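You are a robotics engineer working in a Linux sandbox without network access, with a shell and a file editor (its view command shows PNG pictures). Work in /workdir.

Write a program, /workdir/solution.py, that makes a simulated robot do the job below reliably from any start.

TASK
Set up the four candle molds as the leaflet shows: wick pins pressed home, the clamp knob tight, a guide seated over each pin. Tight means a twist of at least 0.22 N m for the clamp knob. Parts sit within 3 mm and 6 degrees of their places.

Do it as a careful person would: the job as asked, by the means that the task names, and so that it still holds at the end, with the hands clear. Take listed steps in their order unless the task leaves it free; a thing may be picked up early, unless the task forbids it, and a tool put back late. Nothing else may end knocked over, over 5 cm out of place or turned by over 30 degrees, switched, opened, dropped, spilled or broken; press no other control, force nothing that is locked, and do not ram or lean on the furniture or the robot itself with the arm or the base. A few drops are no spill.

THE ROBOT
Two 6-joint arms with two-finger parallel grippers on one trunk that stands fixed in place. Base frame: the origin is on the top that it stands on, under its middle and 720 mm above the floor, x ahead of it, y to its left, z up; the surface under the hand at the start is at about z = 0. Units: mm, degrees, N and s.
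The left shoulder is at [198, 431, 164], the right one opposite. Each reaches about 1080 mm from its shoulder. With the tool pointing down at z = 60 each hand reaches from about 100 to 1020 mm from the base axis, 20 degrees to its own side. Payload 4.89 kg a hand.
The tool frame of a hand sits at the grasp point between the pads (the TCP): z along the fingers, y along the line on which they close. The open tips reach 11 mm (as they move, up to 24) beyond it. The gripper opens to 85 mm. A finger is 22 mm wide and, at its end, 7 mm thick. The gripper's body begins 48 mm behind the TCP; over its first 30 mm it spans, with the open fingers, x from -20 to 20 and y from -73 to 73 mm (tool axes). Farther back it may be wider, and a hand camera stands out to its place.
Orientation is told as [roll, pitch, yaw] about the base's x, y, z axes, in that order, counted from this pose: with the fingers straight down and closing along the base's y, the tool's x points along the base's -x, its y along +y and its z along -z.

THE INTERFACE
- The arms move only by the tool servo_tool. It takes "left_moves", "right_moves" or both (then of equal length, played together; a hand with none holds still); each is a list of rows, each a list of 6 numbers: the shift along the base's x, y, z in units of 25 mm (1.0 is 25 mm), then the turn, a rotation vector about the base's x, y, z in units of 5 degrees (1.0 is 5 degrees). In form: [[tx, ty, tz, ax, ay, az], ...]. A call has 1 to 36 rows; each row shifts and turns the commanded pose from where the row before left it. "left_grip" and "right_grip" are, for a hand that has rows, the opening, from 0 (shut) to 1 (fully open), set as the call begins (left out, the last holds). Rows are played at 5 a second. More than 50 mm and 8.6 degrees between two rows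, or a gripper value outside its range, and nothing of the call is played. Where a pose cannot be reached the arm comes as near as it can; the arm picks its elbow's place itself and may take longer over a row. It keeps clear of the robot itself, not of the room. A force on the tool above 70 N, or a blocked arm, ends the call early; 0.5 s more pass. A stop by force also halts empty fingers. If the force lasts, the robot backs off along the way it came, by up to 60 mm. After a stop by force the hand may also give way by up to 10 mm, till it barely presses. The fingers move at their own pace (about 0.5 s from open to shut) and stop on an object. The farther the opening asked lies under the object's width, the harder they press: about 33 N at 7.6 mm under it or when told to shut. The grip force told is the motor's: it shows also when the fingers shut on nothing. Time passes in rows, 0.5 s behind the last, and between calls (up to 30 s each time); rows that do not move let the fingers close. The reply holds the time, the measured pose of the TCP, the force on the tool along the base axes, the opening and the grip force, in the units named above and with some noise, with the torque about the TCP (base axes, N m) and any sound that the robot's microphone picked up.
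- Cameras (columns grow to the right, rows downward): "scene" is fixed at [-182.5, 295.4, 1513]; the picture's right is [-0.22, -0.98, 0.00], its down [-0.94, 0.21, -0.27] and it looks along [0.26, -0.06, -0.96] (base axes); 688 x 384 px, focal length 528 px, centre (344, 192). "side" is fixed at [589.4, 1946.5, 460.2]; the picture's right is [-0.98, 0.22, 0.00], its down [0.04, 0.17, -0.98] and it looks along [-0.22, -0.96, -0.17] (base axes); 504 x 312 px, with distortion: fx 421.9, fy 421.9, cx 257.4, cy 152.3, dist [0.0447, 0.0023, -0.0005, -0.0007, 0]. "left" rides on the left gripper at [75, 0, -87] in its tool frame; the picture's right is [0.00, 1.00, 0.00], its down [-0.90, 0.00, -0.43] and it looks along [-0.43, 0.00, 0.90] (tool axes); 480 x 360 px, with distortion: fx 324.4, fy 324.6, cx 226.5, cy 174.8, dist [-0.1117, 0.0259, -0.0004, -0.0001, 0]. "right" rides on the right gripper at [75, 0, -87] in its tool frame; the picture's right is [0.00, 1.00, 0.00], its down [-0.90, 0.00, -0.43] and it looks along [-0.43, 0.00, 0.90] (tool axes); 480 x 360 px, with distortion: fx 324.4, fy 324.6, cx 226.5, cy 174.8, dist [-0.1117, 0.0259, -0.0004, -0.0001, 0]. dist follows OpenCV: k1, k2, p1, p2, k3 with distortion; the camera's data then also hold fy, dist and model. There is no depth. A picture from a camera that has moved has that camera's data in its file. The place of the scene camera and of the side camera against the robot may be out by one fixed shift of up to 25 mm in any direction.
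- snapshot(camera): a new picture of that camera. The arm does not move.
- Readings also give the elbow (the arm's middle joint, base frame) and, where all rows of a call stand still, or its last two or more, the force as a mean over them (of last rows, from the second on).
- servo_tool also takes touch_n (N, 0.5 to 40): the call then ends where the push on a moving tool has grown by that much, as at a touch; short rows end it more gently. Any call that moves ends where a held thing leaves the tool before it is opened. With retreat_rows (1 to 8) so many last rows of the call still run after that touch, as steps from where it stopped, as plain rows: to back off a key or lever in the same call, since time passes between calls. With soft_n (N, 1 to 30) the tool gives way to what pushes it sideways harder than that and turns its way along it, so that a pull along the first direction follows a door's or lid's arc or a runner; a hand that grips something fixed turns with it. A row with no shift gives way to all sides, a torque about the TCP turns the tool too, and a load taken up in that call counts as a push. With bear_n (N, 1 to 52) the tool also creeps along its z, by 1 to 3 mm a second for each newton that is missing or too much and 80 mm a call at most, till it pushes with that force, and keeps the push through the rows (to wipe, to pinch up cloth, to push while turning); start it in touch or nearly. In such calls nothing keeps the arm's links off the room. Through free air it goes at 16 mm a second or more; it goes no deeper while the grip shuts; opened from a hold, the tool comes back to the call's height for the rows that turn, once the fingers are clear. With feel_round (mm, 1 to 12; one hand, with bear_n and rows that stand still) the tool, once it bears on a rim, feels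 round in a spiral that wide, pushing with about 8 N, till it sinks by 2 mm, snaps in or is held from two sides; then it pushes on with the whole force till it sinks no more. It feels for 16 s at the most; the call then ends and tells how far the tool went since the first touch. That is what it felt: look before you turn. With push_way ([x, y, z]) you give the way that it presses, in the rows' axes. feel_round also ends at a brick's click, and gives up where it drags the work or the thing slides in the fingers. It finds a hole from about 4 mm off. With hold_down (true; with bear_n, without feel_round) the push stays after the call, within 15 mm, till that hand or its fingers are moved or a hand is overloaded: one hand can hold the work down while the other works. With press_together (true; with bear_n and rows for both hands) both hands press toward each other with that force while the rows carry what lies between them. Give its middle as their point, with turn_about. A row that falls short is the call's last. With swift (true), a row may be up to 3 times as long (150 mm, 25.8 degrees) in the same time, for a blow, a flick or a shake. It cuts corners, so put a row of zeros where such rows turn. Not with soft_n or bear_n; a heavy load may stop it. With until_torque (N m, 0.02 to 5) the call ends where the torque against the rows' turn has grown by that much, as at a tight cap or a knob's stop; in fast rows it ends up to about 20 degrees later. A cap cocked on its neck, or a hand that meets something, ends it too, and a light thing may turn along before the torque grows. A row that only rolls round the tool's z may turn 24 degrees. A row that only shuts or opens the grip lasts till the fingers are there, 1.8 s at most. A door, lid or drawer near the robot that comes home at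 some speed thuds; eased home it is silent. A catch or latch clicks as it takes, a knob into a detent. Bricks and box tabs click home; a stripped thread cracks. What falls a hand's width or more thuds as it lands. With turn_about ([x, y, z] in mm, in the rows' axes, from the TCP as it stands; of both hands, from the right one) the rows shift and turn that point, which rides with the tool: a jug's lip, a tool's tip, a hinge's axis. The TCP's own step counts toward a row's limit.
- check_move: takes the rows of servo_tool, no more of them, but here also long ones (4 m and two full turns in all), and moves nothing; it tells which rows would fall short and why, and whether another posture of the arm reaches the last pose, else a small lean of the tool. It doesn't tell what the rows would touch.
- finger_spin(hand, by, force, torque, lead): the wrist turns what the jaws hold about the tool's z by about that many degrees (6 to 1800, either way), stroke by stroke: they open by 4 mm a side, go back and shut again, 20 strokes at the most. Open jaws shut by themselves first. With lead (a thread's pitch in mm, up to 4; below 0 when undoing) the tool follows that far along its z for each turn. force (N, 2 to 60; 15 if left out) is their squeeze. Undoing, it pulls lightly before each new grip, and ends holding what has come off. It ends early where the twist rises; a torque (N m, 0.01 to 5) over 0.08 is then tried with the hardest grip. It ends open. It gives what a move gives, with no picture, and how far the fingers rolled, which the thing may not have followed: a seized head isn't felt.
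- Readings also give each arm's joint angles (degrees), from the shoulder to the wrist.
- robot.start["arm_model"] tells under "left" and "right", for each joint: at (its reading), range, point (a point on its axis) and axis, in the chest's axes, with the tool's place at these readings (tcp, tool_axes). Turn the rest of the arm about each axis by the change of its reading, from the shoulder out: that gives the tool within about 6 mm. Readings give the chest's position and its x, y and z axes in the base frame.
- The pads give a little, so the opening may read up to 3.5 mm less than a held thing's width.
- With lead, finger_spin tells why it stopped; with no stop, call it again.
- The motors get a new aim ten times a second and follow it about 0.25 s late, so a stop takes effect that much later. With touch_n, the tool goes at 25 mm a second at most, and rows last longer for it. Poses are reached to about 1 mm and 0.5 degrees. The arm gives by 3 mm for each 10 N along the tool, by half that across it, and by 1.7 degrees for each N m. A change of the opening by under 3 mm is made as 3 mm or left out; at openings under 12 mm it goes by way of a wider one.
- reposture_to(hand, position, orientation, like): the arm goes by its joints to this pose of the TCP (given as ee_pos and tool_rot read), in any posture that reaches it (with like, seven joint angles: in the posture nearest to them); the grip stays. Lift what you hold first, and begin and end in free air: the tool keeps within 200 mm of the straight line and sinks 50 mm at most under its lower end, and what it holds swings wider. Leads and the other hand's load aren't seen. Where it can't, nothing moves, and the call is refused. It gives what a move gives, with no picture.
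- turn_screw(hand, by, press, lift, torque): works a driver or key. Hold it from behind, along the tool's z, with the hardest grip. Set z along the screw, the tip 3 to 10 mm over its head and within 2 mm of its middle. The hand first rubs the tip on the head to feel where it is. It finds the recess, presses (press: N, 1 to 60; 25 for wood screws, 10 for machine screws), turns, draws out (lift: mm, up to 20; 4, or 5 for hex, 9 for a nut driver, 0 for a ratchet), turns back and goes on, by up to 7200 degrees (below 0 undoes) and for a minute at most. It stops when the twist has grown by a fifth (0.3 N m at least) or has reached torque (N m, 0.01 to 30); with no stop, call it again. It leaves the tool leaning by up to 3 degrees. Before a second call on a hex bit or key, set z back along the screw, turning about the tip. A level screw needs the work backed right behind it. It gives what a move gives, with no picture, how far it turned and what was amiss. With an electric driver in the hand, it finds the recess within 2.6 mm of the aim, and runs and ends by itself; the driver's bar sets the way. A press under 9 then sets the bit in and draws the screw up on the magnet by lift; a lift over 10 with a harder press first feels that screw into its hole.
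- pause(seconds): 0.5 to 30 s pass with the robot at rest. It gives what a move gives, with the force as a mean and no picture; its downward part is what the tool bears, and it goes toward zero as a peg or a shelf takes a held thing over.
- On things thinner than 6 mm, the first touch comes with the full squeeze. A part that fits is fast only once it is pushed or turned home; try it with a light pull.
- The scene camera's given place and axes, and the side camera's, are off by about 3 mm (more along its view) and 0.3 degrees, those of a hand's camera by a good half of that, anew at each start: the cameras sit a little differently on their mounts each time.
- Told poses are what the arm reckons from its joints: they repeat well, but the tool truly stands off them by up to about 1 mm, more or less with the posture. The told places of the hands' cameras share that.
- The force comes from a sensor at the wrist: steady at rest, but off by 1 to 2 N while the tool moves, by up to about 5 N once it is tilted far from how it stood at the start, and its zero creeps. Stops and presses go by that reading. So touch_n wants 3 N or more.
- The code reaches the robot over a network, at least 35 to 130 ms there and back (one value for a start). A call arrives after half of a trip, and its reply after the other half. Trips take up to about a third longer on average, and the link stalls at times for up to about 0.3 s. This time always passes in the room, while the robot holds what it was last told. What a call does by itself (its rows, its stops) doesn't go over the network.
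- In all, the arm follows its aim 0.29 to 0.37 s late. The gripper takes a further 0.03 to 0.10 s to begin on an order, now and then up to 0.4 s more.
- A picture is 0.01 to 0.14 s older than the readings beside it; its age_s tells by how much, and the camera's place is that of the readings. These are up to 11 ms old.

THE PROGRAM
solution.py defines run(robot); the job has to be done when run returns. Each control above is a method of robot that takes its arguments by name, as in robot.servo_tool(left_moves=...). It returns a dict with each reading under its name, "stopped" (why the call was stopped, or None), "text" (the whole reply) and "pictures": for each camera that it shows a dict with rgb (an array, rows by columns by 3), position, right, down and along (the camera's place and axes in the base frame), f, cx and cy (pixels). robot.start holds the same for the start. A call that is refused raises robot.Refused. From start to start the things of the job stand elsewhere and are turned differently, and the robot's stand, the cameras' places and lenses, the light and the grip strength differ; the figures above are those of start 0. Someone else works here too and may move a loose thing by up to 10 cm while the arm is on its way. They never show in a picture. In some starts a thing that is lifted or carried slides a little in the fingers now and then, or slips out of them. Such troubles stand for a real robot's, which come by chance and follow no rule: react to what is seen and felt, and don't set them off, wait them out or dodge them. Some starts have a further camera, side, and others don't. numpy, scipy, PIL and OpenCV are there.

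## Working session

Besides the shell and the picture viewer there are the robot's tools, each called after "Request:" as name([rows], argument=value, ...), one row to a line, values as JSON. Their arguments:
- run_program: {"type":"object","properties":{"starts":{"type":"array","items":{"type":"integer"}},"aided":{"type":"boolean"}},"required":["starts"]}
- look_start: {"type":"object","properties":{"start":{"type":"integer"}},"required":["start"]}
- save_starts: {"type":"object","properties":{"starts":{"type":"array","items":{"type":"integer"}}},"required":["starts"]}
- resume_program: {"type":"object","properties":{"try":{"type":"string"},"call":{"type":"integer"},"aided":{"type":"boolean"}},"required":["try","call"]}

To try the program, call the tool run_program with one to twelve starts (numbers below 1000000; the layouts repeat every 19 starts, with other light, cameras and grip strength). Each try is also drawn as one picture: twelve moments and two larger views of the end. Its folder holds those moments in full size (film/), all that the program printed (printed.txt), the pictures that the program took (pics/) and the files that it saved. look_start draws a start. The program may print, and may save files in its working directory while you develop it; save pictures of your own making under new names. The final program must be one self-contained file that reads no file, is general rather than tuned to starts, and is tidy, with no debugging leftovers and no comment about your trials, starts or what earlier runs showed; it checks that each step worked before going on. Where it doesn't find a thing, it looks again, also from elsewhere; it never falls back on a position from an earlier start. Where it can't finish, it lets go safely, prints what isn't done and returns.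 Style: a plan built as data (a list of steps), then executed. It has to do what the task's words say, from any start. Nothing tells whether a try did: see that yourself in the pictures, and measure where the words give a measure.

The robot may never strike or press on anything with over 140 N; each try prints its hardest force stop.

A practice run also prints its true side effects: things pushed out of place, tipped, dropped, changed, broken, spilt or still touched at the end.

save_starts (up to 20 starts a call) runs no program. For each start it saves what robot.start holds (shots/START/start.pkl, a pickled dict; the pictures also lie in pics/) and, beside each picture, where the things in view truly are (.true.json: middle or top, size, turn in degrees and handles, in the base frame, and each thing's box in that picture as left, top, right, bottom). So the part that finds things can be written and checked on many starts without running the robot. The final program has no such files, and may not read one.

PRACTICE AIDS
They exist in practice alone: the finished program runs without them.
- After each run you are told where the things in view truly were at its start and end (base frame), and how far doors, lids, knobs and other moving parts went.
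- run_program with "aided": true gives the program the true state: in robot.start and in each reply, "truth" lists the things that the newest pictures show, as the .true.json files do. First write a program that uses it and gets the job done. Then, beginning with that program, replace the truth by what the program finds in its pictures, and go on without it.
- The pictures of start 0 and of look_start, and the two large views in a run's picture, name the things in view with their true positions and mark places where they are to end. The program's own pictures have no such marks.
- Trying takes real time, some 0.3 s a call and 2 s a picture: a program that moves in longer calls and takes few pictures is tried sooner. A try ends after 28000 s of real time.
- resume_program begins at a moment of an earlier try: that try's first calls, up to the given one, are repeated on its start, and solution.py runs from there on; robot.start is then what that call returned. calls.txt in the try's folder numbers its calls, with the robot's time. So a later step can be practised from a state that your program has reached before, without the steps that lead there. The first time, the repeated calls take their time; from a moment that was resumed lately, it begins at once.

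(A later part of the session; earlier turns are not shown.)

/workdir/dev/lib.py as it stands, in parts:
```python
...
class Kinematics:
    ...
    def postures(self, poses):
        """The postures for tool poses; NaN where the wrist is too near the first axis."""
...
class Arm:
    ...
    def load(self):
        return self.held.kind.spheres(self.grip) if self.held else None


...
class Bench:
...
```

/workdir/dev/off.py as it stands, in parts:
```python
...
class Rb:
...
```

```bash
cd /workdir; cat src/70_handling.py
```

```text
# ---------------------------------------------------------------------------
# Choosing how to take a part and where to put it; taking it and putting it down.
# ---------------------------------------------------------------------------

TOUCH = 6.0                 # N
WIDE, NARROW = 24.0, 11.0   # by how much the open fingers exceed a part's width
MOST_SLANT = 74.0


def step_back(kind, hold, grip):
    """The move along the tool that brings the tips well clear of a part that sits so in the fingers."""
    return shift(z=apply(grip, kind.shape.corners)[:, 2].min() - tip_depth(hold.width) - 28)


@dataclass
class Choice:
    arm: Arm
    thing: Thing
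    hold: Hold
    grasp: np.ndarray       # the tool's pose in the part's frame
    up: np.ndarray          # the part's own direction that is to point up when it is put down
    opening: float

    @property
    def pose(self):
        return self.thing.pose @ self.grasp

    @property
    def hover(self):
        return self.pose @ step_back(self.thing.kind, self.hold, inverse(self.grasp))

    def room(self, bench):
        """The room that the hand has to spare as it closes, and on its way in."""
        closed = bench.space(self.arm, self.hold.width, [self.thing]).room(self.pose, near=True)
        if closed < 0:
            return closed
        way_in = along(straight(self.hover, self.pose), 15, 5)
        return bench.space(self.arm, self.opening, [self.thing]).room(way_in, near=True)


def slants(poses, ups):
    """How awkward grasps are while these directions point up; one with the camera underneath counts for more."""
    camera, closing, fingers = np.degrees(np.arcsin(np.einsum("nij,ni->jn", poses[:, :3, :3], ups).clip(-1, 1)))
    return (90 + fingers) * np.where(camera < -8, 1.3, 1.0) + abs(closing)


def raised(kind, hold, grasp, ups):
    """The grasp with the tips kept above the part's underside, whichever of these directions points up."""
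    for up in ups:
        lack = (kind.shape.corners @ up).min() + 2 - (apply(grasp, hold.tips) @ up).min()
        way = up - grasp[:3, 1] * (up @ grasp[:3, 1])
        grasp = shift(*max(lack, 0.0) * way / (way @ up)) @ grasp
    return grasp


def grips(thing, holds, tilt):
    """Groups of (hold, grasp, up) by which a part can be taken as it lies and be put down at a tilt; those with
    the steepest tool first."""
    groups, now = collections.defaultdict(list), thing.pose[2, :3]
    for index, hold in enumerate(holds):
        if hold.swivels and max(tilt, tilt_of(thing.pose)) > 25:
            continue
        backs = -hold.grasps[:, :3, 2]
        sides = backs * (1, 1, 0) / (length(backs[:, :2])[:, None] + 1e-9)
        ups = np.sin(np.radians(tilt)) * sides + np.cos(np.radians(tilt)) * UP
        ups = np.outer(np.sign(backs[:, 2]), UP) if thing.kind is pin and tilt == 0 else ups
        ups[length(ups) < 0.99] = np.nan
        if thing.kind is pin and tilt_of(thing.pose) > 60:      # too thin for any but level fingers
            ups[abs(hold.grasps[:, :3, 1] @ now) > 0.1] = np.nan
        worst = np.maximum(slants(hold.grasps, np.tile(now, (len(ups), 1))), slants(hold.grasps, ups))
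        for slant, grasp, up in zip(*(values[worst < MOST_SLANT] for values in (worst, hold.grasps, ups))):
            groups[round(slant / 10), index].append((grasp, up))
    for (_, index), group in sorted(groups.items()):
        hold = holds[index]
        clear = [(raised(thing.kind, hold, grasp, (now, up)), grasp, up) for grasp, up in group]
        yield [(hold, new, up) for new, old, up in clear if length(place_of(new) - place_of(old)) < 12.5]


def choices(bench, arm, thing, holds, tilt):
    """Ways for this arm to take a part with room for the hand, the best few of each group."""
    for group in grips(thing, holds, tilt):
        ranked = []
        for hold, grasp, up in group:
            for extra in () if bench.shuns(thing.pose @ grasp) else (WIDE, NARROW):
                choice = Choice(arm, thing, hold, grasp, up, min(FULL_OPENING, hold.width + extra))
                room = choice.room(bench)
                if room >= 0:
                    ranked.append((twist_cost(arm, choice.pose) - min(room, 12) - extra, choice))
                    break
        yield from (choice for _, choice in sorted(ranked, key=lambda entry: entry[0])[:3])


def seize(arm, choice):
    """Notes that the fingers hold the part, which they have brought to their middle."""
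    thing = choice.thing
    arm.held, arm.hold, arm.grip, arm.snapped = thing, choice.hold, inverse(arm.pose) @ thing.pose, False
    arm.grip[1, 3] = inverse(choice.grasp)[1, 3]
    up = inverse(choice.grasp @ arm.grip)[:3, :3] @ choice.up   # so that the tool will slant as planned
    if thing.kind is pin and up[2] < 0:
        arm.grip, up = arm.grip @ END_OVER_END, UP
    if thing.kind is pin and choice.hold is not pin.holds[0]:
        up = -arm.grip[2, :3] * (1, 1, 0) / length(arm.grip[2, :2])
    arm.attitude, arm.source = thing.kind.resting(up), arm.pose
    thing.put("held", thing.pose)


def lift(arm, choice):
    """Raises the part between the fingers out of whatever it sits in."""
    rise = 45 if choice.thing.carrier else 20
    seize(arm, choice)
    arm.follow([straight(arm.aim, shift(z=rise) @ arm.aim)])


def grasps(bench, thing, holds, most, tilt=0):
    """The ways to take a part that an arm can get to and away from, each with the bench and the arm as they would
    then be."""
    for arm in nearest_arms(bench, thing.middle):
        for choice in itertools.islice(choices(bench, arm, thing, holds, tilt), most):
            laden, hand, part = bench.imagined(arm, thing)
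            try:
                laden.go(hand, choice.hover, choice.opening, [choice.pose])
            except NoWay:
                continue
            hand.play([choice.pose], choice.hold.width)
            lift(hand, replace(choice, thing=part))
            if laden.space(hand, other_at=laden.other(hand).aim).open_exits(hand.aim, 1):
                yield choice, laden, hand


def placing(bench, arm, seat, rise, period, facing=None, attitude=np.eye(4)):
    """A tool pose that puts the held part on a seat, turned by any multiple of a period, and that the arm can
    come down to from rise above it; if possible, with the tool's yaw near facing. None if there is none."""
    ranked, tool = [], attitude @ inverse(arm.grip)
    for angle in range(0, 360, period or 15):
        if not period and facing is not None:
            angle += facing - yaw_of(seat @ tool @ TOOL_DOWN)
        pose = seat @ turn(z=angle) @ tool
        if np.isfinite(arm.kinematics.postures(pose)).all() and not bench.shuns(pose):
            aside = 0 if facing is None else abs(wrap(yaw_of(pose @ TOOL_DOWN) - facing))
            ranked.append((twist_cost(arm, pose) + aside / 8, pose))
    space = bench.space(arm, arm.hold.width + NARROW + 2)
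    clear = (pose for _, pose in sorted(ranked, key=lambda entry: entry[0])
             if space.room(along(straight(shift(z=2) @ pose, shift(z=rise) @ pose), 15, 5), near=True) >= 0
             and can_leave(bench, arm, pose))
    return next((pose for pose in itertools.islice(clear, 3) if bench.can_go(arm, shift(z=rise) @ pose, [pose])), None)


def laying(bench, arm, spot):
    """A tool pose that puts the held part down on a spot of the table, or None."""
    return placing(bench, arm, spot, 25, 0, attitude=arm.attitude)


def can_leave(bench, arm, pose):
    """Whether the hand could get away after letting go at a pose."""
    after, hand = bench.imagined(arm)
    hand.play([pose])
    thing = hand.held
    let_go(hand, "loose", pose @ hand.grip)
    return (after.space(hand, ignore=[thing]).passable(straight(shift(z=2) @ pose, hand.aim), near=True)
            and bool(after.space(hand).open_exits(hand.aim, 1)))


def free_spots(bench, thing):
    """Places on the table with room for a hand all round the part, those on its way to the base first."""
    blocks = bench.blocks([thing]) + MAST
    radius = length(thing.kind.spheres(np.eye(4))[:, :2]).max()
    spots = [shift(x, y) for x in range(150, 540, 15) for y in range(-480, 490, 15)]
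    taken = [thing.pose, *bench.shunned]
    for spot in sorted(spots, key=lambda spot: apart(spot, thing.pose) + 0.5 * apart(spot, bench.base.pose)):
        if (min(apart(spot, shift(*arm.kinematics.shoulder)) for arm in bench.arms) > 290
                and apart(spot, bench.base.pose) > 165 + radius and min(apart(spot, other) for other in taken) > 70
                and gap_to_blocks(beads(place_of(spot), place_of(spot) + 100 * UP, radius, 5), blocks) > 32):
            taken.append(spot)
            yield spot


def close_on(bench, choice):
    """Closes the fingers on a part, looking at it from above and again when they are round it."""
    arm, thing, hold = choice.arm, choice.thing, choice.hold
    seen = thing.carrier or thing
    log("take", thing.kind.name, arm.name, desc(choice.pose @ TOOL_DOWN), thing.kind.holds.index(hold), choice.opening, choice.up.round(1), arm.reply["clock"])  #dev
    bench.go(arm, choice.hover, choice.opening, [choice.pose])
    if not sight(bench, seen, bench.look(arm), 8.0):
        raise loss(seen)
    if apart(arm.aim, choice.hover) > 25 or choice.room(bench) < -1.5:
        raise Trouble(f"the {thing.kind.name} has to be taken another way")
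    arm.settle(choice.hover)
    try:
        if arm.feel_to(choice.pose, TOUCH):
            raise bench.mishap(choice.pose, f"the fingers met something beside the {thing.kind.name}")
        arm.settle(choice.pose)
        if not sight(bench, seen, bench.look(arm), 2.5):
            raise loss(seen)
        arm.settle(choice.pose)
        if thing.kind is pin and tilt_of(thing.pose) > 60:
            arm.feel_to(shift(z=-6) @ arm.aim, 4.0, 1.0)
        arm.stay(3, hold.squeeze)
        log("  closed", arm.opening, arm.reply[arm.name + "_finger_force"], arm.force, desc(arm.pose @ TOOL_DOWN))  #dev
        if not max(hold.squeeze + 1.0, hold.width - 8.0) < arm.opening < hold.width + 2.5:
            raise loss(thing)
    except Trouble:
        arm.stay(3, choice.opening)
        arm.follow([straight(arm.aim, choice.hover)])
        raise


def take(bench, choice):
    close_on(bench, choice)
    lift(choice.arm, choice)


def check_grip(arm, view):
    """Corrects, from a picture, how the part sits in the fingers: a little aside, or else slid down."""
    kind = arm.held.kind
    if kind is pin:
        return
    shape, pose = kind.shapes[0], arm.pose @ arm.grip
    if kind is seal:
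        shape = shape.moved(inverse(arm.grip) @ np.diag([1, min(1, (arm.opening + 1.5) / 54), 1, 1]) @ arm.grip)
    pads = arm.pose @ shift(z=tip_depth(arm.opening) - arm.hold.depth)
    twist = 2.0 * (kind.period > 0)
    firm = fit_shape(shape, pose, [view], (2, 1, 0, 0, 0, twist), (4, 2, 2), pads)
    slid = [fit_shape(shape, shift(z=-drop) @ pose, [view], (0.3, 1, 5, 0, 0, twist), (10, 6, 3, 2, 2),
                      shift(z=-drop) @ pads) for drop in (0, 7, 14, 21)]
    fit = max([firm, *slid], key=lambda fit: fit.match + 0.2 * (fit is firm))
    log("  in hand" if fit is firm else "  in hand SLID", desc(inverse(pads) @ fit.pose @ inverse(pose) @ pads), round(firm.match, 2), [round(fit.match, 2) for fit in slid], arm.opening)  #dev
    if fit.good(0.42):
        arm.grip = inverse(arm.pose) @ fit.pose


def let_go(arm, state, pose, carrier=None, site=None):
    """Opens the fingers and draws the hand back."""
    thing, arm.held = arm.held, None
    thing.put(state, pose, carrier, site)
    arm.stay(3, arm.hold.width + NARROW + 2)
    arm.follow([straight(arm.aim, arm.aim @ step_back(thing.kind, arm.hold, arm.grip))])


def set_aside(bench, arm, spots=()):
    """Puts the held part on one of these spots, or else on any free one, or else back where it was.

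    Unless it then stands on the table, it has to be found again.
    """
    spots = itertools.chain(spots, itertools.islice(free_spots(bench, arm.held), 15))
    goal = next((goal for goal in (laying(bench, arm, spot) for spot in spots) if goal is not None), None)
    if goal is None:
        goal = arm.source
        bench.shunned.append(goal)
    log("set aside", desc(goal @ arm.grip), desc(goal @ TOOL_DOWN))  #dev
    bench.go(arm, shift(z=25) @ goal, then=[goal])
    arm.feel_to(shift(z=-5) @ goal, 4.0, 2.0)
    pose = arm.pose @ arm.grip
    log("  put at", desc(pose))  #dev
    if tilt_of(pose) < 5 and abs(pose[2, 3]) < 4 and arm.held.kind is not pin:
        let_go(arm, "loose", shift(*place_of(pose)[:2]) @ turn(z=yaw_of(pose)))
    else:
        let_go(arm, "lost", pose)


def removal(bench, thing, helps=lambda after, moved: True, righting=True):
    """A way to take a part and a spot to put it on, such that the bench would then be one that helps.

    Righting, a part on its side is stood up, and one that is upside down is laid on its side.
    """
    tilt = (0, thing.kind.on_side, 180)[max(0, round(tilt_of(thing.pose) / 90) - righting)]
    spots, refusals = list(itertools.islice(free_spots(bench, thing), 12)), collections.Counter()
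    for choice, laden, hand in grasps(bench, thing, thing.kind.holds, 12, tilt):
        for index, spot in enumerate(spots):
            goal = laying(laden, hand, spot) if refusals[hand.name, index] < 3 else None
            refusals[hand.name, index] += 1
            if goal is not None:
                after, moved = bench.imagined(thing)
                moved.put("loose", settled(thing.kind, goal @ hand.grip))
                if helps(after, moved):
                    return choice, spot
                refusals.update({(arm.name, index): 3 for arm in bench.arms})
    return None


def carry_out(bench, choice, spot=None):
    """Takes a part and, if a spot is given, puts it there."""
    take(bench, choice)
    if spot is not None:
        set_aside(bench, choice.arm, [spot])


@dataclass
class Errand:
    """Getting a part of a kind to a seat, to which it comes down from rise above.

    Each of its plans gives the first move toward that, as a choice and a spot, or None.
    """
    kind: Kind
    seat: np.ndarray
    rise: float
    facing: float = None

    def parts(self, bench):
        return sorted(bench.of(self.kind, "loose"), key=lambda thing: length((thing.middle - place_of(self.seat))[:2]))

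    def goal(self, bench, arm):
        """The tool's pose on the seat, if this hand holds a part in such a way that it can get there."""
        if arm.held and arm.held.kind is self.kind and (arm.hold is self.kind.holds[0] or self.kind is pin):
            return placing(bench, arm, self.seat, self.rise, self.kind.period, self.facing)
        return None

    def direct(self, bench, things=None):
        """Takes a part such that it can go straight to the seat; only a pin may be held at a slant for that."""
        things = things or self.parts(bench)
        options = [(thing, self.kind.holds[:1], 3) for thing in things if tilt_of(thing.pose) < 3]
        options += [(thing, self.kind.holds[1:], 12) for thing in things if self.kind is pin]
        for option in sorted(options, key=lambda option: option[0].carrier is not None):
            for choice, laden, hand in grasps(bench, *option):
                if self.goal(laden, hand) is not None:
                    return choice, None
        return None

    def relayed(self, bench, things=None):
        """Stands a part where it can be taken directly, or lays one that is upside down on its side."""
        def helps(after, moved):
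            return tilt_of(moved.pose) > 45 or self.direct(after, [moved])

        things = [] if self.kind is pin else things or self.parts(bench)
        return next(filter(None, (removal(bench, thing, helps) for thing in things)), None)

    def shifted(self, bench):
        """Moves a fallen part, as it lies, to where one of those two will do."""
        def helps(after, moved):
            return self.direct(after, [moved]) or self.relayed(after, [moved])

        fallen = [thing for thing in self.parts(bench) if tilt_of(thing.pose) > 45]
        return next(filter(None, (removal(bench, thing, helps, righting=False) for thing in fallen)), None)

    def next_move(self, bench):
        return self.direct(bench) or self.relayed(bench) or self.shifted(bench)

    def cleared(self, bench):
        """Moves one of the other things that are in the way."""
        def nearness(other):
            return min([apart(other.pose, self.seat) - 80]
                       + [length(other.middle - thing.middle) for thing in self.parts(bench)])

        others = sorted((thing for thing in bench.standing() if is_portable(thing) and thing.kind is not self.kind),
                        key=nearness)[:6]
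        if not self.next_move(bench.without(*others)):
            return None
        for other in others[::-1]:
            fewer = [thing for thing in others if thing is not other]
            if fewer and self.next_move(bench.without(*fewer)):
                others = fewer
        moves = (removal(bench, other, lambda after, _: len(others) > 1 or self.next_move(after), righting=False)
                 for other in others)
        return next(filter(None, moves), None)


def is_portable(thing):
    return thing.state == "loose" and thing.carrier is None and bool(thing.kind.holds)


def fetch(bench, errand):
    """Gets a part into a hand that can put it on the seat; returns that arm and the tool's pose there."""
    for _ in range(8):
        for arm in bench.arms:
            goal = errand.goal(bench, arm)
            if goal is not None:
                return arm, goal
            if arm.held:
                set_aside(bench, arm)
        if not errand.parts(bench):
            search_again(bench)
        elif bench.lost():
            search(bench)
        move = errand.next_move(bench) or errand.cleared(bench)
        if move is None:
            break
        carry_out(bench, *move)
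    raise Trouble(f"no {errand.kind.name} can be brought to its place")
```

```bash
cd /workdir; cat src/75_room.py src/80_fitting.py
```

```text
# ---------------------------------------------------------------------------
# Making room. A shoulder passes lower over the table than the pins will stand,
# so a base that lies under its sweep is first drawn out by one of its pockets.
# Parts that the molds would hem in are moved while a hand can still get at them.
# ---------------------------------------------------------------------------

SHOULDER_SWEEP = 233.0
MOLDS = replace(base, name="finished molds", boxes=(square_box(76, 76, 0, 112), square_box(46, 46, 112, 140)))


def move_away(bench, thing, helps=lambda after, moved: True):
    move = None
    for righting in (thing.kind is not pin, False) if is_portable(thing) else ():
        move = move or removal(bench, thing, helps, righting)
    if move is None:
        raise Trouble(f"the {thing.kind.name} can't be taken out of the way")
    carry_out(bench, *move)


def on_base(bench):
    """What has fallen on the base, but for pins, which go from there straight to their seats."""
    def reach(thing):
        return np.abs(apply(inverse(bench.base.pose) @ thing.pose, thing.kind.shape.corners)[:, :2]).max(1).min()

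    return [thing for thing in bench.standing()
            if is_portable(thing) and thing.kind is not pin and has_base(bench) and reach(thing) < 78]


def is_base_clear(bench):
    return not on_base(bench)


def clear_base(bench):
    move_away(bench, max(on_base(bench), key=lambda thing: thing.middle[2]))


def shoulder_room(bench, pose):
    """How far the pins of a base at this pose would stand outside the shoulders' sweep."""
    return min(apart(pose @ shift(x, y), shift(*arm.kinematics.shoulder))
               for x, y in POCKETS for arm in bench.arms) - SHOULDER_SWEEP


def has_room(bench):
    pose = bench.base.pose
    return pose is not None and (bool(bench.of(seal, "fitted")) or shoulder_room(bench, pose) >= 0)


def in_the_way(bench, offset):
    """The things that the base would meet if it slid by an offset."""
    spheres = np.vstack([base.spheres(shift(*share * offset) @ bench.base.pose) for share in (0.5, 1.0)])
    return [thing for thing in bench.standing()
            if thing is not bench.base and gap_to_blocks(spheres, thing.kind.blocks(thing.pose)) < 12]


def draw_base_out(bench):
    offsets = [next((offset for offset in np.outer(range(6, 130, 2), way)
                     if shoulder_room(bench, shift(*offset) @ bench.base.pose) > 7), None)
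               for way in circle(1, 0, corners=24)]
    offset = min((offset for offset in offsets if offset is not None), key=lambda offset: length(offset) + sum(
        15 if is_portable(thing) else 200 for thing in in_the_way(bench, offset)))
    for thing in in_the_way(bench, offset):
        move_away(bench, thing, lambda after, moved: moved not in in_the_way(after, offset))
    site = max(range(len(POCKETS)), key=lambda site: bench.base.pose[:2, :2] @ POCKETS[site] @ offset[:2])
    slack = offset * 22 / length(offset)
    for arm, aside in itertools.product(nearest_arms(bench, bench.base.middle), (0, 20, -20, 40, -40)):
        hook = bench.base.pose @ tool_at(*POCKETS[site], 13.5 + tip_depth(0), 225 + 90 * site + aside)
        end = shift(*offset + slack) @ hook
        if bench.space(arm, 0, [bench.base]).room(along(straight(hook, end), 10, 5), near=True) >= 0 \
                and bench.can_go(arm, shift(z=30) @ hook, [hook, end], 0):
            break
    else:
        raise Trouble("no hand can draw the mold base out")
    log("draw base", arm.name, offset)  #dev
    bench.go(arm, shift(z=30) @ hook, 0, [hook, end])
    met = arm.feel_to(hook, TOUCH)
    if not met:
        arm.play([*along(straight(hook, end), 3, 5)[1:], end, end, shift(*offset) @ hook])
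        bench.base.put("loose", shift(*offset) @ bench.base.pose)
    arm.follow([straight(arm.aim, shift(z=130) @ arm.aim)])
    arm.stay(3, FULL_OPENING)
    if not sight(bench, bench.base, bench.look(arm), 10.0):
        raise loss(bench.base)


def is_hemmed_in(bench, thing):
    """Whether no hand could take a part once the molds stand, even with the other parts gone."""
    later, part = bench.imagined(thing)
    later.things = [other for other in later.things if other is part or not is_portable(other)]
    later.things.append(Thing(MOLDS, "loose", later.base, np.eye(4)))
    return removal(later, part) is None


def are_parts_free(bench):
    return bench.freed


def free_parts(bench):
    for thing in bench.things:
        if is_portable(thing) and apart(thing.pose, bench.base.pose) < 260 and is_hemmed_in(bench, thing):
            if move := removal(bench, thing, lambda after, moved: not is_hemmed_in(after, moved)):
                carry_out(bench, *move)
                search(bench)
    bench.freed = True
# ---------------------------------------------------------------------------
# Fitting the parts. Heights are those of a part's underside over the table.
# ---------------------------------------------------------------------------

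KNOB_TORQUE, THREAD_PITCH = 0.4, 1.25   # N m, mm
KNOB_TRAVEL = 4.0                       # a tight knob has gone down the stud by more than this
HARDEST_PUSH = 40.0                     # N
SITES = tuple(range(len(POCKETS)))


def leave(bench, arm, seat, site):
    """Lets go of a part on its seat, and checks in a picture that it has stayed there."""
    thing = arm.held
    let_go(arm, "fitted", seat, bench.base, site)
    if not sight(bench, thing, bench.look(arm), 3.0):
        raise loss(thing)


def press_home(bench, arm, seat, site):
    """Pushes a pin with the palm till it has snapped in; one that is held at a slant may only be left standing."""
    thing, by_palm = arm.held, arm.hold is pin.holds[0]
    if by_palm and not arm.snapped:
        arm.feel_to(shift(z=-25) @ arm.aim, HARDEST_PUSH, 1.5)
    log("  snapped", arm.snapped, desc(inverse(seat) @ arm.pose @ arm.grip))  #dev
    thing.fast = arm.snapped or by_palm and abs((arm.pose @ arm.grip - seat)[2, 3]) < 4
    let_go(arm, "fitted", seat, bench.base, site)
    if not thing.fast:
        thing.put("lost", seat)
        search(bench)


def screw_down(bench, arm, seat, site):
    """Turns the knob till it has twice withstood the torque, and checks that it has gone down the stud."""
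    thing, arm.held, tight = arm.held, None, 0
    thing.put("fitted", seat_of(bench, knob, site) @ shift(z=-7), bench.base, site)
    for _ in range(7):
        arm.note(bench.robot.finger_spin(hand=arm.name, by=1080, force=20, torque=KNOB_TORQUE, lead=THREAD_PITCH))
        arm.aim = arm.pose
        log("  spun", arm.reply["fingers rolled"], arm.reply["strokes"], round(arm.pose[2, 3], 1), arm.reply["stopped"], arm.reply["clock"])  #dev
        tight += "torque" in (arm.reply["stopped"] or "")
        if tight == 2:
            break
    arm.follow([straight(arm.aim, shift(z=65) @ arm.aim)])
    view = bench.look(arm)
    fits = [fit_shape(KNOB, thing.pose @ turn(z=yaw), [view], (0.1, 0.1, 5, 0, 0, 10)) for yaw in (0, 20, 40)]
    fit = max(fits, key=lambda fit: fit.match)
    log("  knob", desc(inverse(bench.base.pose) @ fit.pose), fit.match)  #dev
    if not fit.good(0.5):
        raise loss(thing)
    thing.put("fitted", fit.pose, bench.base, site)
    thing.fast = tight == 2 and fit.pose[2, 3] < FITTINGS[knob].seat - KNOB_TRAVEL


@dataclass(frozen=True)
class Fitting:
    sites: tuple
    seat: float         # where it is lowered to
    entry: float        # where it meets what it has to go into or over
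    approach: float     # where it is brought in and looked at, clear of its seat even if it has slid
    push: float         # N
    allowance: float    # how far above its seat it may come to a stop
    leeway: tuple       # the misfit within which one that is found there counts as being on its seat
    finish: callable


FITTINGS = {seal: Fitting(SITES, 12, 18, 36, 8, 3.5, (2.5, 2, 2.5, 1), leave),
            pin: Fitting(SITES, 16, 35, 105, 35, 2.0, (5, 22, 8, 1), press_home),
            tube: Fitting(SITES, 26, 35, 160, 8, 3.5, (2.5, 2.5, 3, 1), leave),
            plate: Fitting((None,), 91, 124, 160, 6, 3.0, (2.5, 2.5, 2, 3), leave),
            knob: Fitting((None,), 120.5, 124, 160, 6, 1.8, (2.5, 11, 6, 31), screw_down),
            guide: Fitting(SITES, 93.5, 132, 160, 6, 3.0, (2.5, 2.5, 4, 5), leave)}
SLANTED_PIN_FITTING = replace(FITTINGS[pin], push=11, allowance=14)


def seat_of(bench, kind, site):
    """A part's pose when it is home; a guide lies square to the line from the stud."""
    if site is None:
        return bench.base.pose @ shift(z=FITTINGS[kind].seat)
    return bench.base.pose @ shift(*POCKETS[site], FITTINGS[kind].seat) @ turn(z=135 + 90 * site)


def lower(arm, seat):
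    """Brings the held part down onto its seat, feeling for the way in where it catches; returns whether it did."""
    def above():
        return arm.pose[2, 3] - goal[2, 3]

    kind, goal = arm.held.kind, seat @ inverse(arm.grip)
    fitting = FITTINGS[kind] if arm.hold is kind.holds[0] else SLANTED_PIN_FITTING
    over = shift(z=fitting.entry - fitting.seat + 4) @ goal
    if arm.pose[2, 3] > over[2, 3]:
        arm.settle(shift(z=above()) @ goal)
        if not arm.feel_to(over, TOUCH):
            arm.settle(over)
    for attempt in range(4):
        touched = arm.feel_to(shift(z=-above() - 14 - 0.35 * fitting.push) @ arm.aim, fitting.push, 1.5)
        log("  lowered", round(above(), 1), touched, (place_of(arm.pose) - place_of(goal))[:2].round(1), arm.force, arm.opening)  #dev
        if arm.snapped or not touched:
            break
        if above() < fitting.allowance:
            return True
        if attempt == 1 and kind.period:
            arm.play([arm.aim @ turn(z=angle) for angle in (0, 1, 2, 1, 0, -1, -2, -1, 0, 0)], bear_n=5)
        else:
            arm.stay(10, bear_n=max(8, 1.3 * fitting.push), feel_round=4, push_way=[0, 0, -1])
        log("  felt", round(above(), 1), (place_of(arm.pose) - place_of(goal))[:2].round(1), arm.force, arm.reply["stopped"])  #dev
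        arm.aim = arm.pose
        arm.settle(shift(z=1 + 0.3 * max(0.0, arm.force[2])) @ arm.pose)
    if not arm.snapped:     # a pin that has snapped in is home, however far it has slid, and would lift its seal
        arm.follow([straight(arm.aim, shift(z=fitting.approach - fitting.seat - above()) @ arm.aim)])
    return arm.snapped


def bring_home(bench, arm, site):
    """Lowers the held part and finishes its fitting; one that does not go home is put down to be taken anew."""
    kind = arm.held.kind
    seat = aligned(seat_of(bench, kind, site), arm.pose @ arm.grip, kind.period)
    bench.reviewed = False
    if not lower(arm, seat):
        bench.doubts.append(place_of(seat))
        if kind is not pin:
            set_aside(bench, arm)
        raise Trouble(f"the {kind.name} does not go home")
    FITTINGS[kind].finish(bench, arm, seat, site)


def is_fitted(bench, kind, site):
    return bench.fitted(kind, site) is not None


def fit_part(bench, kind, site):
    """Fetches a part and puts it on its seat, with the camera on the outer side."""
    facing = None if site is None else yaw_of(bench.base.pose) + 225 + 90 * site
    errand = Errand(kind, seat_of(bench, kind, site), FITTINGS[kind].approach - FITTINGS[kind].seat, facing)
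    arm, goal = fetch(bench, errand)
    bench.go(arm, shift(z=errand.rise) @ goal, then=[goal])
    view = bench.look(arm)
    check_grip(arm, view)
    if not sight(bench, bench.base, unladen(view), 4.0):
        raise loss(bench.base)
    bring_home(bench, arm, site)


def is_fast(bench, kind, site):
    return is_fitted(bench, kind, site) and bench.fitted(kind, site).fast


def fasten(bench, kind, site):
    """Takes hold again of a pin or the knob that stands at its place but is not home, and finishes its fitting."""
    thing = bench.fitted(kind, site)
    if kind is pin:
        standing = shift(z=FITTINGS[pin].entry - FITTINGS[pin].seat) @ seat_of(bench, pin, site)
        thing.put("fitted", standing, bench.base, site)
    for choice, *_ in grasps(bench, thing, kind.holds[:1], 3):
        close_on(bench, choice)
        seize(choice.arm, choice)
        return bring_home(bench, choice.arm, site)
    raise Trouble(f"no hand can get at the {kind.name}")


def is_reviewed(bench):
    return bench.reviewed


def review(bench):
    """Looks at the finished molds from all round."""
    examine(bench, bench.base.middle)
    bench.reviewed = True
```

```bash
cd /workdir; sed -n 1,60p runs/047_start119/printed.txt | cut -c1-220; ls shots | tr '\n' ' '; cat dev/r; sed -n 1,60p dev/rv.py; cat dev/w7.py | head -40
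```

```text
look over the table: not done yet
look over the table: not done yet
The left hand is not clear: the left arm can't go where it is sent
Not done: look over the table; find the mold base; check the right camera; check the left camera; find what is lost; draw the mold base clear of the shoulders; seat rubber seal 1; seat rubber seal 2; seat rubber seal 3; 
0 1 10 100 11 119 12 13 138 14 15 157 16 17 176 18 195 2 214 233 24 252 271 290 3 309 328 347 366 385 4 404 43 5 500 501 502 503 504 505 506 507 508 509 510 511 512 513 514 515 516 517 519 520 521 522 523 524 525 526 527 528 529 530 531 532 533 534 535 536 538 539 540 541 6 62 7 8 81 9 #!/bin/bash
# runs the python text on stdin from dev
cd /workdir/dev; cat > /workdir/dev/_t$$.py; OMP_NUM_THREADS=1 python3 _t$$.py "$@"; rm -f _t$$.py
# saved views of a run
import sys; sys.path.insert(0,'/workdir/dev')
from off import *
import glob
class Snap(Rb):
    offline=True
    def snapshot(s,camera): return {'pictures':{camera:s.picture}}
def load(run,i):
    d=pickle.load(open(f'/workdir/runs/{run}/v{i:03d}.pkl','rb')); n=int(run.split('start')[1])
    pic=dict(d['picture']); pic['rgb']=cv2.imdecode(pic['rgb'],1)
    r=Snap(n); r.picture=pic; b=Bench(r); st=d['state']; restore(b,st)
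    for a,s in zip(b.arms,st['arms']):
        a.pose=a.aim=s['pose']; a.opening=s['opening']; a.tint=s['tint']; a.mount=s['mount']; a.grip=s['grip']; a.calibrated=s['calibrated']
        a.held=None if s['held'] is None else b.things[s['held']]
        if a.held: a.hold=min(a.held.kind.holds,key=lambda h:sum(getattr(h,k)!=v for k,v in s['hold'].items() if hasattr(h,k)))
    arm=b.arms[d['arm']=='right']; v=b.look(arm); v.rgb=pic['rgb']; v.truth=d.get('truth')
    return b,arm,v
def views(run,idx): return [load(run,i)[2] for i in idx]
def draw(v,items=(),scale=2,blind=True):
    im=cv2.resize(np.clip(v.colours*170,0,255).astype(np.uint8)[...,::-1],None,fx=scale,fy=scale,interpolation=cv2.INTER_CUBIC)
    if blind:
        cs,_=cv2.findContours(cv2.resize(v.blind,None,fx=scale,fy=scale,interpolation=0),cv2.RETR_LIST,cv2.CHAIN_APPROX_SIMPLE); cv2.drawContours(im,cs,-1,(255,128,0),1)
    for shape,pose in items:
        for pts,_,_ in shape.edges(pose,v,4.0):
            for p in v.pixels(apply(pose,pts)): cv2.circle(im,tuple(((p+.5)*scale-.5).round().astype(int).tolist()),1,(255,0,255),-1)
    return np.ascontiguousarray(im[::-1,::-1])
def sheet(ims,cols,out='/tmp/a.png'):
    ims=list(ims)
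    while len(ims)%cols: ims.append(ims[0]*0)
    cv2.imwrite(out,np.vstack([np.hstack(ims[i:i+cols]) for i in range(0,len(ims),cols)]))
def ortho(vs,z=0,xs=(-100,820),ys=(-1000,1000),pitch=3):
    P=plane(shift(z=z),np.arange(xs[1],xs[0],-pitch),np.arange(ys[1],ys[0],-pitch)); tot=np.zeros(P.shape,np.float32); w=np.zeros(P.shape[:2],np.float32)
    for v in vs:
        loc=v.local(P); px=v.lens(loc); k=v.sees(P)*((np.maximum(v.eye[2]-z,0)/length(loc))**10+.002)
        tot+=k[...,None]*v.read(v.colours,px); w+=k
    return np.clip(tot/(w[...,None]+1e-9)*170,0,255).astype(np.uint8)[...,::-1].copy()
from off import *
import lib
def tests(sp,poses,near=False):
    g=sp.arm.spheres(poses,sp.opening,sp.load)
    if g is None: return 'joints'
    hand,load=g['hand'],g['load']; gr=hand[:,4:]
    front=np.concatenate([gr,g['wrist']],1); limbs=np.concatenate([g['upper arm'],g['forearm'],g['wrist']],1); trunk=np.concatenate([g['column'],g['upper arm']],1)
    d=dict(hand=gap_to_blocks(hand,sp.blocks)-(2 if near else 14),limbs=gap_to_blocks(limbs,sp.blocks)-8,cap=gap_to_blocks(g['shoulder cap'],sp.blocks)-8,mast=gap_to_blocks(np.concatenate([hand,limbs],1),MAST)-6,elbow=gap_to_blocks(g['upper arm'],MAST)-ELBOW_GAP,self=gap_between(front,trunk)-SELF_GAP,fore=gap_between(g['forearm'],g['column'])-SELF_GAP,other=gap_between(np.concatenate([gr,load,limbs],1),sp.other)-SELF_GAP)
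    if load.size and not near: d['load']=gap_to_blocks(np.r_[load,load-(0,0,SLIDE,0)],MAST+sp.blocks)-16
    return {k:round(v) for k,v in d.items() if v<0} or 'ok'
if __name__=='__main__':
  stub(); n=int(sys.argv[1]); title=sys.argv[2]; site=int(title[-1])-1
  b=setup(n,layout(n)); r,ev=execute(b,until=lambda s:s.title==title)
  seat=seat_of(b,seal,site); arm=b.arms[int(sys.argv[3])]
  bb,h=b.imagined(arm); t=bb.of(seal,'loose')[0]
  h.held,h.hold,h.grip,h.opening=t,seal.holds[0],inverse(seal.holds[0].grasps[0]),50; t.state='held'
  pose=shift(z=24)@seat@turn(z=90)@inverse(h.grip); sp=bb.space(h); int(sys.argv[4]) and bb.park(h); print(h.kinematics.postures(h.aim).round()); print('posture',h.kinematics.postures(pose).round())
  for w in list(sp.exits(pose))[:3]: print(' exit',desc(w[-1]),tests(sp,w[-1]),[tests(sp,along(straight(a,c),10,5),True) for a,c in zip(w,w[1:])])
  for w in sp.open_exits(pose):
      print('hubs',len(sp.hubs(w[-1])), 'direct',tests(sp,along(sp.swing(h.aim,w[-1]),16,5)))
      for hub in sp.hubs(w[-1]): print('   ',h.kinematics.postures(hub).round(),tests(sp,along(sp.swing(h.aim,hub),16,5)))
  o=bb.other(h)
  for p in [o.aim,*bb.parkings(o)]:
      s2=bb.space(h,other_at=p); w=bb.space(o,other_at=h.aim).way(o.aim,p)
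      print(' park',o.kinematics.postures(p).round(),tests(s2,pose,True),'way',s2.way(h.aim,pose) is not None,'aside',w is not None, '' if w else tests(bb.space(o,other_at=h.aim),along(bb.space(o).swing(o.aim,p),16,5)))
```

```bash
cd /workdir/dev; ./r <<'E'
import pickle,glob,numpy as np,os
for n in [119,309,5,24,43,62,81,100,138,157]:
    p=f'/workdir/shots/{n}/start.pkl'
    if not os.path.exists(p): continue
    s=pickle.load(open(p,'rb'))
    for h in ('left','right'):
        print(n,h,s[h+'_ee_pos'],s[h+'_tool_rot'],s[h+'_joint angles'],s[h+'_elbow'])
E
```

```text
119 left [275.9, 386.3, 409.9] [0.0, 0.0, 0.0] [-133.3, -73.6, 0.0, 93.8, 20.2, 90.0, -133.3] [345.0, 127.9, 284.0]
119 right [653.6, -281.7, 272.1] [0.0, -0.2, 0.0] [0.4, 14.5, 0.0, 84.5, 99.2, 90.0, 0.4] [167.1, -411.8, 575.0]
309 left [267.2, 392.0, 401.4] [0.0, 0.0, 0.0] [-132.6, -74.1, 0.0, 96.3, 22.2, 90.0, -132.6] [341.8, 124.0, 280.0]
309 right [653.5, -282.6, 272.6] [0.0, -0.1, -0.1] [0.3, 14.5, 0.0, 84.4, 99.0, 90.0, 0.5] [167.0, -412.1, 575.2]
5 left [89.9, 768.6, 279.3] [0.0, 0.0, 0.0] [-107.6, -23.1, 0.0, 118.0, 94.9, 90.0, -107.6] [116.9, 263.0, 554.8]
5 right [653.4, -281.9, 279.3] [0.0, 0.0, 0.0] [0.4, 14.4, 0.0, 83.5, 98.0, 90.0, 0.4] [166.1, -412.0, 576.1]
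24 left [81.2, 767.8, 340.7] [-0.1, 0.0, 0.1] [-109.2, -23.4, 0.0, 109.2, 85.7, 90.0, -109.1] [122.0, 263.0, 553.8]
24 right [653.3, -281.7, 272.0] [0.0, 0.0, 0.0] [0.4, 14.6, 0.0, 84.4, 99.0, 90.0, 0.4] [166.9, -412.1, 575.0]
43 left [258.5, 289.6, 342.1] [0.0, 0.0, 0.0] [-1.1, -41.6, 0.0, 116.5, 74.9, 90.0, -1.1] [-222.0, 408.0, 482.1]
43 right [653.5, -281.8, 271.9] [0.0, 0.0, 0.0] [0.4, 14.6, 0.0, 84.4, 99.0, 90.0, 0.4] [167.0, -411.9, 575.0]
62 left [253.4, 294.8, 384.3] [0.0, 0.1, 0.0] [-2.7, -40.9, 0.0, 109.8, 68.8, 90.0, -2.7] [-217.1, 400.0, 484.9]
62 right [653.4, -282.0, 272.1] [0.0, 0.0, 0.1] [0.4, 14.6, 0.0, 84.4, 99.0, 90.0, 0.3] [167.1, -412.0, 574.9]
81 left [69.7, 767.5, 271.7] [0.0, -0.1, 0.0] [-111.1, -23.5, 0.0, 119.3, 95.8, 89.9, -111.2] [127.9, 264.9, 554.1]
81 right [654.1, -281.5, 271.7] [0.0, -0.1, 0.1] [0.4, 14.7, 0.0, 84.4, 99.2, 90.0, 0.3] [167.9, -412.1, 575.1]
100 left [260.8, 287.6, 345.4] [0.0, 0.0, 0.0] [-0.5, -41.0, 0.0, 115.8, 74.9, 90.0, -0.5] [-219.0, 411.1, 484.9]
100 right [653.1, -281.8, 271.9] [0.0, 0.0, 0.0] [0.4, 14.6, 0.0, 84.4, 99.0, 90.0, 0.4] [166.9, -411.8, 575.0]
138 left [248.4, 298.5, 350.2] [0.0, 0.0, 0.0] [-4.0, -43.7, 0.0, 115.7, 72.1, 90.0, -4.0] [-232.0, 393.1, 472.2]
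138 right [653.3, -282.4, 271.1] [0.0, 0.1, 0.0] [0.4, 14.6, 0.0, 84.5, 99.0, 90.0, 0.4] [166.9, -411.9, 574.9]
157 left [69.1, 767.7, 271.9] [0.0, 0.0, 0.0] [-111.2, -23.5, 0.0, 119.3, 95.9, 90.0, -111.2] [127.9, 265.0, 554.0]
157 right [653.3, -281.9, 272.1] [0.0, 0.0, 0.0] [0.4, 14.6, 0.0, 84.4, 99.0, 90.0, 0.4] [167.0, -412.1, 575.1]
```

```bash
cd /workdir/dev; sed -n 1,200p off.py | cut -c1-260; ./r <<'E'
from off import *
import pickle
for n in [119,309,5,43]:
    r=Rb(n); b=Bench(r)
    for a in b.arms:
        print(n,a.name,a.kinematics.shoulder,a.kinematics.postures(a.pose).round(),r.start[a.name+'_joint angles'])
E
```

```text
# kinematic stand-in: runs the plan on known layouts without pictures
import sys; sys.path.insert(0,'/workdir/dev')
import lib, pickle, time, numpy as np
from lib import *
KN={k.name:k for k in KINDS}
def restore(b,st):
    for t,(name,state,c,rel,site) in zip(b.things,st['things']):
        t.state,t.relative,t.site=state,rel,site; t.carrier=None if c is None else b.things[c]
    b.leaflet=st['leaflet']; b.span=st['span'] if 'side' not in st and 'span' in st else (OFF[b.robot.n%19]-700,OFF[b.robot.n%19]+700)
OFF=[200,0,100,100,200,200,200,200,0,200,-100,-200,200,100,0,0,-100,100,200]
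class Rb:
    offline=True
    class Refused(Exception): pass
    def __init__(s,n): s.start=pickle.load(open(f'/workdir/shots/{n%19}/start.pkl','rb')); s.rows=0; s.n=n
def play(a,poses,opening=None,**o):
    poses=list(poses); a.robot.rows+=len(poses)+3
    if not poses: return None
    a.pose=a.aim=poses[-1]; a.reply['clock']=a.robot.rows/5
    f=sys._getframe(2)
    if f.f_code.co_name=='lower' and a.pose[2,3]<f.f_locals['goal'][2,3]-5:
        a.pose=a.aim=f.f_locals['goal']; return 'touch'
    if opening is not None:
        h=sys._getframe(2).f_locals.get('hold') if sys._getframe(2).f_code.co_name=='close_on' else None
        a.opening=h.width-0.5 if h and opening==h.squeeze else opening
    return None
def setup(n,st):
    b=Bench(Rb(n if n<100 else min(range(19),key=lambda i:abs(OFF[i]-700-st['span'][0])))); restore(b,st)
    for a in b.arms: a.calibrated=True
    return b
def fake_search(b):
    b.doubts.clear()
    for t in b.lost(): lodge(b,t,settled(t.kind,shift(z=0 if t.kind is pin and tilt_of(t.pose)<10 else -apply(t.pose,t.kind.shape.corners)[:,2].min())@t.pose))
def stub():
    lib.Arm.play=play; lib.Bench.look=lambda b,a:None
    lib.sight=lambda *a:True; lib.check_grip=lambda *a:None; lib.unladen=lambda v:v; lib.examine=lambda *a:None; lib.search=fake_search
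    def sd(b,arm,seat,site):
        t,arm.held=arm.held,None; t.put('fitted',shift(z=-7)@seat,b.base); t.fast=True; arm.opening=51; arm.follow([straight(arm.aim,shift(z=65)@arm.aim)])
    FITTINGS[knob]=replace(FITTINGS[knob],finish=sd)
    def ph(b,arm,seat,site): arm.snapped=True; press_home(b,arm,seat,site)
    FITTINGS[pin]=replace(FITTINGS[pin],finish=ph)
def execute(b,verbose=False,until=None):
    ev=[]; fails=collections.Counter()
    lib.log=lambda *a,**k:(ev.append(a),verbose and print(*a))
    while (st:=[s for s in open_steps(b) if s.action not in (survey,calibrate)]):
        s=st[0]
        if until and until(s): break
        try:
            (fake_search if s.action is search else s.action)(b,*s.arguments)
            if not s.is_done(b,*s.arguments): raise Trouble('not yet')
        except Trouble as e:
            fails[s]+=1
            if str(e)!='not yet' or fails[s]>2: return 'FAIL %s: %s'%(s.title,e),ev
    return 'ok',ev
def brief(ev): return ' '.join(e[1].split()[1][:2]+e[2][0].upper()+('%d'%e[4] if e[4] else '')+('n' if e[5]-KN[e[1]].holds[e[4]].width<12 else '') if e[0]=='take' else '>' if e[0]=='set aside' else 'DRAW%d'%length(e[2]) for e in ev if e[0] in('take','set aside
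LEAF={0:(560,200),2:(560,125),4:(500,200),5:(540,200),6:(540,150),7:(540,100),8:(520,60),9:(540,200)}
def layouts():
    L=pickle.load(open('/workdir/dev/layouts.pkl','rb'))
    for n,st in L.items():
        if st['leaflet'] is None: st['leaflet']=shift(*LEAF[n])@turn(y=27.7)
        st['things']=[t if t[1]!='lost' else (t[0],'loose',None,shift(587,-60),None) for t in st['things']]
    return L
def random_layout(seed):
    r=np.random.default_rng(seed); U=r.uniform
    off=np.clip(U(-260,260),-200,200); dy=U(-90,90); leaf=shift(U(535,560),off+dy)@turn(z=U(-8,8))@turn(y=27.7)
    cols=[(60,420),(60,-420)]; placed=[]
    LB=block(leaf,(0,30),(-212,212),(0,328))
    def put(kind,gen,colgap=8):
        for _ in range(5000):
            p=gen(); sp=kind.spheres(p)
            if gap_to_blocks(sp,placed+[post(shift(*c),88,0,200) for c in cols]+[post(np.eye(4),60,0,200),LB])>colgap and sp[:,0].min()>-40 and abs(sp[:,1]-off).max()<690:
                placed.extend(block(p,xs,ys,(0,200),rad) for xs,ys,_,rad in kind.boxes); return p
        raise RuntimeError
    B=put(base,lambda:shift(U(200,400),np.clip(off+U(-60,120),-190,240))@turn(z=U(-20,20)))
    bx,by=B[:2,3]
    def rk():
        for _ in range(3000):
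            p=shift(np.clip(bx+U(-200,60),130,400),by+U(-280,-130))@turn(z=U(65,130))
            if min(apart(p@s,shift(*c)) for s in RACK_SLOTS for c in cols)>205: return p
        return shift(330,by-240)@turn(z=90)
    R=put(rack,rk,20)
    P=put(plate,lambda:shift(np.clip(bx+U(-190,140),95,430),by+U(-490,-350))@turn(z=U(0,90)),10)
    def left(): return shift(U(0,530),off+(U(60,560) if U()<0.88 else U(-160,60)))@turn(z=U(0,360))
    def right(): return shift(U(70,500) if U()<0.9 else U(500,590),off+(U(-360,0) if U()<0.8 else U(0,210)))@turn(z=U(0,360))
    th=[('mold base','loose',None,B,None),('pin rack','loose',None,R,None),('clamp plate','loose',None,P,None)]
    for k,g in ((seal,left),(tube,left),(knob,right),(guide,right)):
        for _ in range(k.count): th.append((k.name,'loose',None,put(k,g,14),None))
    if U()<0.15:
        placed[:]=placed[:-5]+placed[-5:]; i=7; 
        try: th[i]=(tube.name,'loose',None,put(tube,lambda:left()@tube.rests[1].attitude,14),None)
        except RuntimeError: pass
    th+=[('wick pin','loose',1,s,None) for s in RACK_SLOTS]
    return dict(things=th,leaflet=leaf,span=(off-700,off+700))
def layout(n): return layouts()[n] if n<100 else random_layout(n)
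if __name__=='__main__':
    stub(); L=layouts()
    for n in [int(a) for a in sys.argv[1:]] or L:
        import signal
        def late(*a): raise KeyboardInterrupt
        signal.signal(signal.SIGALRM,late); signal.alarm(240)
        try: b=setup(n,layout(n)); t0=time.time(); r,ev=execute(b,len(sys.argv)==2)
        except KeyboardInterrupt: r,ev='TIMEOUT '+open_steps(b)[2].title+'|'+[s for s in open_steps(b) if s.action not in (survey,calibrate)][0].title,[]
        except RuntimeError: print(n,'nolayout'); continue
        signal.alarm(0)
        print(n,r,brief(ev),'rows %ds cpu %.0fs'%(b.robot.rows/5,time.time()-t0),flush=True)
119 left [ 60.  419.9 163.9] [[-108.  323.  357.   -0.   -0. -108.]] [-107.6, -23.1, 0.0, 118.0, 94.9, 90.0, -107.6]
119 right [  60.  -420.1  163.9] [[  0. 594. 357.  -0.  -0.   0.]] [0.4, 14.4, 0.0, 83.5, 98.0, 90.0, 0.4]
309 left [ 60.  419.9 163.9] [[-108.  323.  357.   -0.   -0. -108.]] [-107.6, -23.1, 0.0, 118.0, 94.9, 90.0, -107.6]
309 right [  60.  -420.1  163.9] [[  0. 594. 357.  -0.  -0.   0.]] [0.4, 14.4, 0.0, 83.5, 98.0, 90.0, 0.4]
5 left [ 60.  419.9 163.9] [[-108.  323.  357.   -0.   -0. -108.]] [-107.6, -23.1, 0.0, 118.0, 94.9, 90.0, -107.6]
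5 right [  60.  -420.1  163.9] [[  0. 594. 357.  -0.  -0.   0.]] [0.4, 14.4, 0.0, 83.5, 98.0, 90.0, 0.4]
43 left [ 60.  419.9 163.9] [[-108.  323.  357.   -0.   -0. -108.]] [-107.6, -23.1, 0.0, 118.0, 94.9, 90.0, -107.6]
43 right [  60.  -420.1  163.9] [[  0. 594. 357.  -0.  -0.   0.]] [0.4, 14.4, 0.0, 83.5, 98.0, 90.0, 0.4]
```

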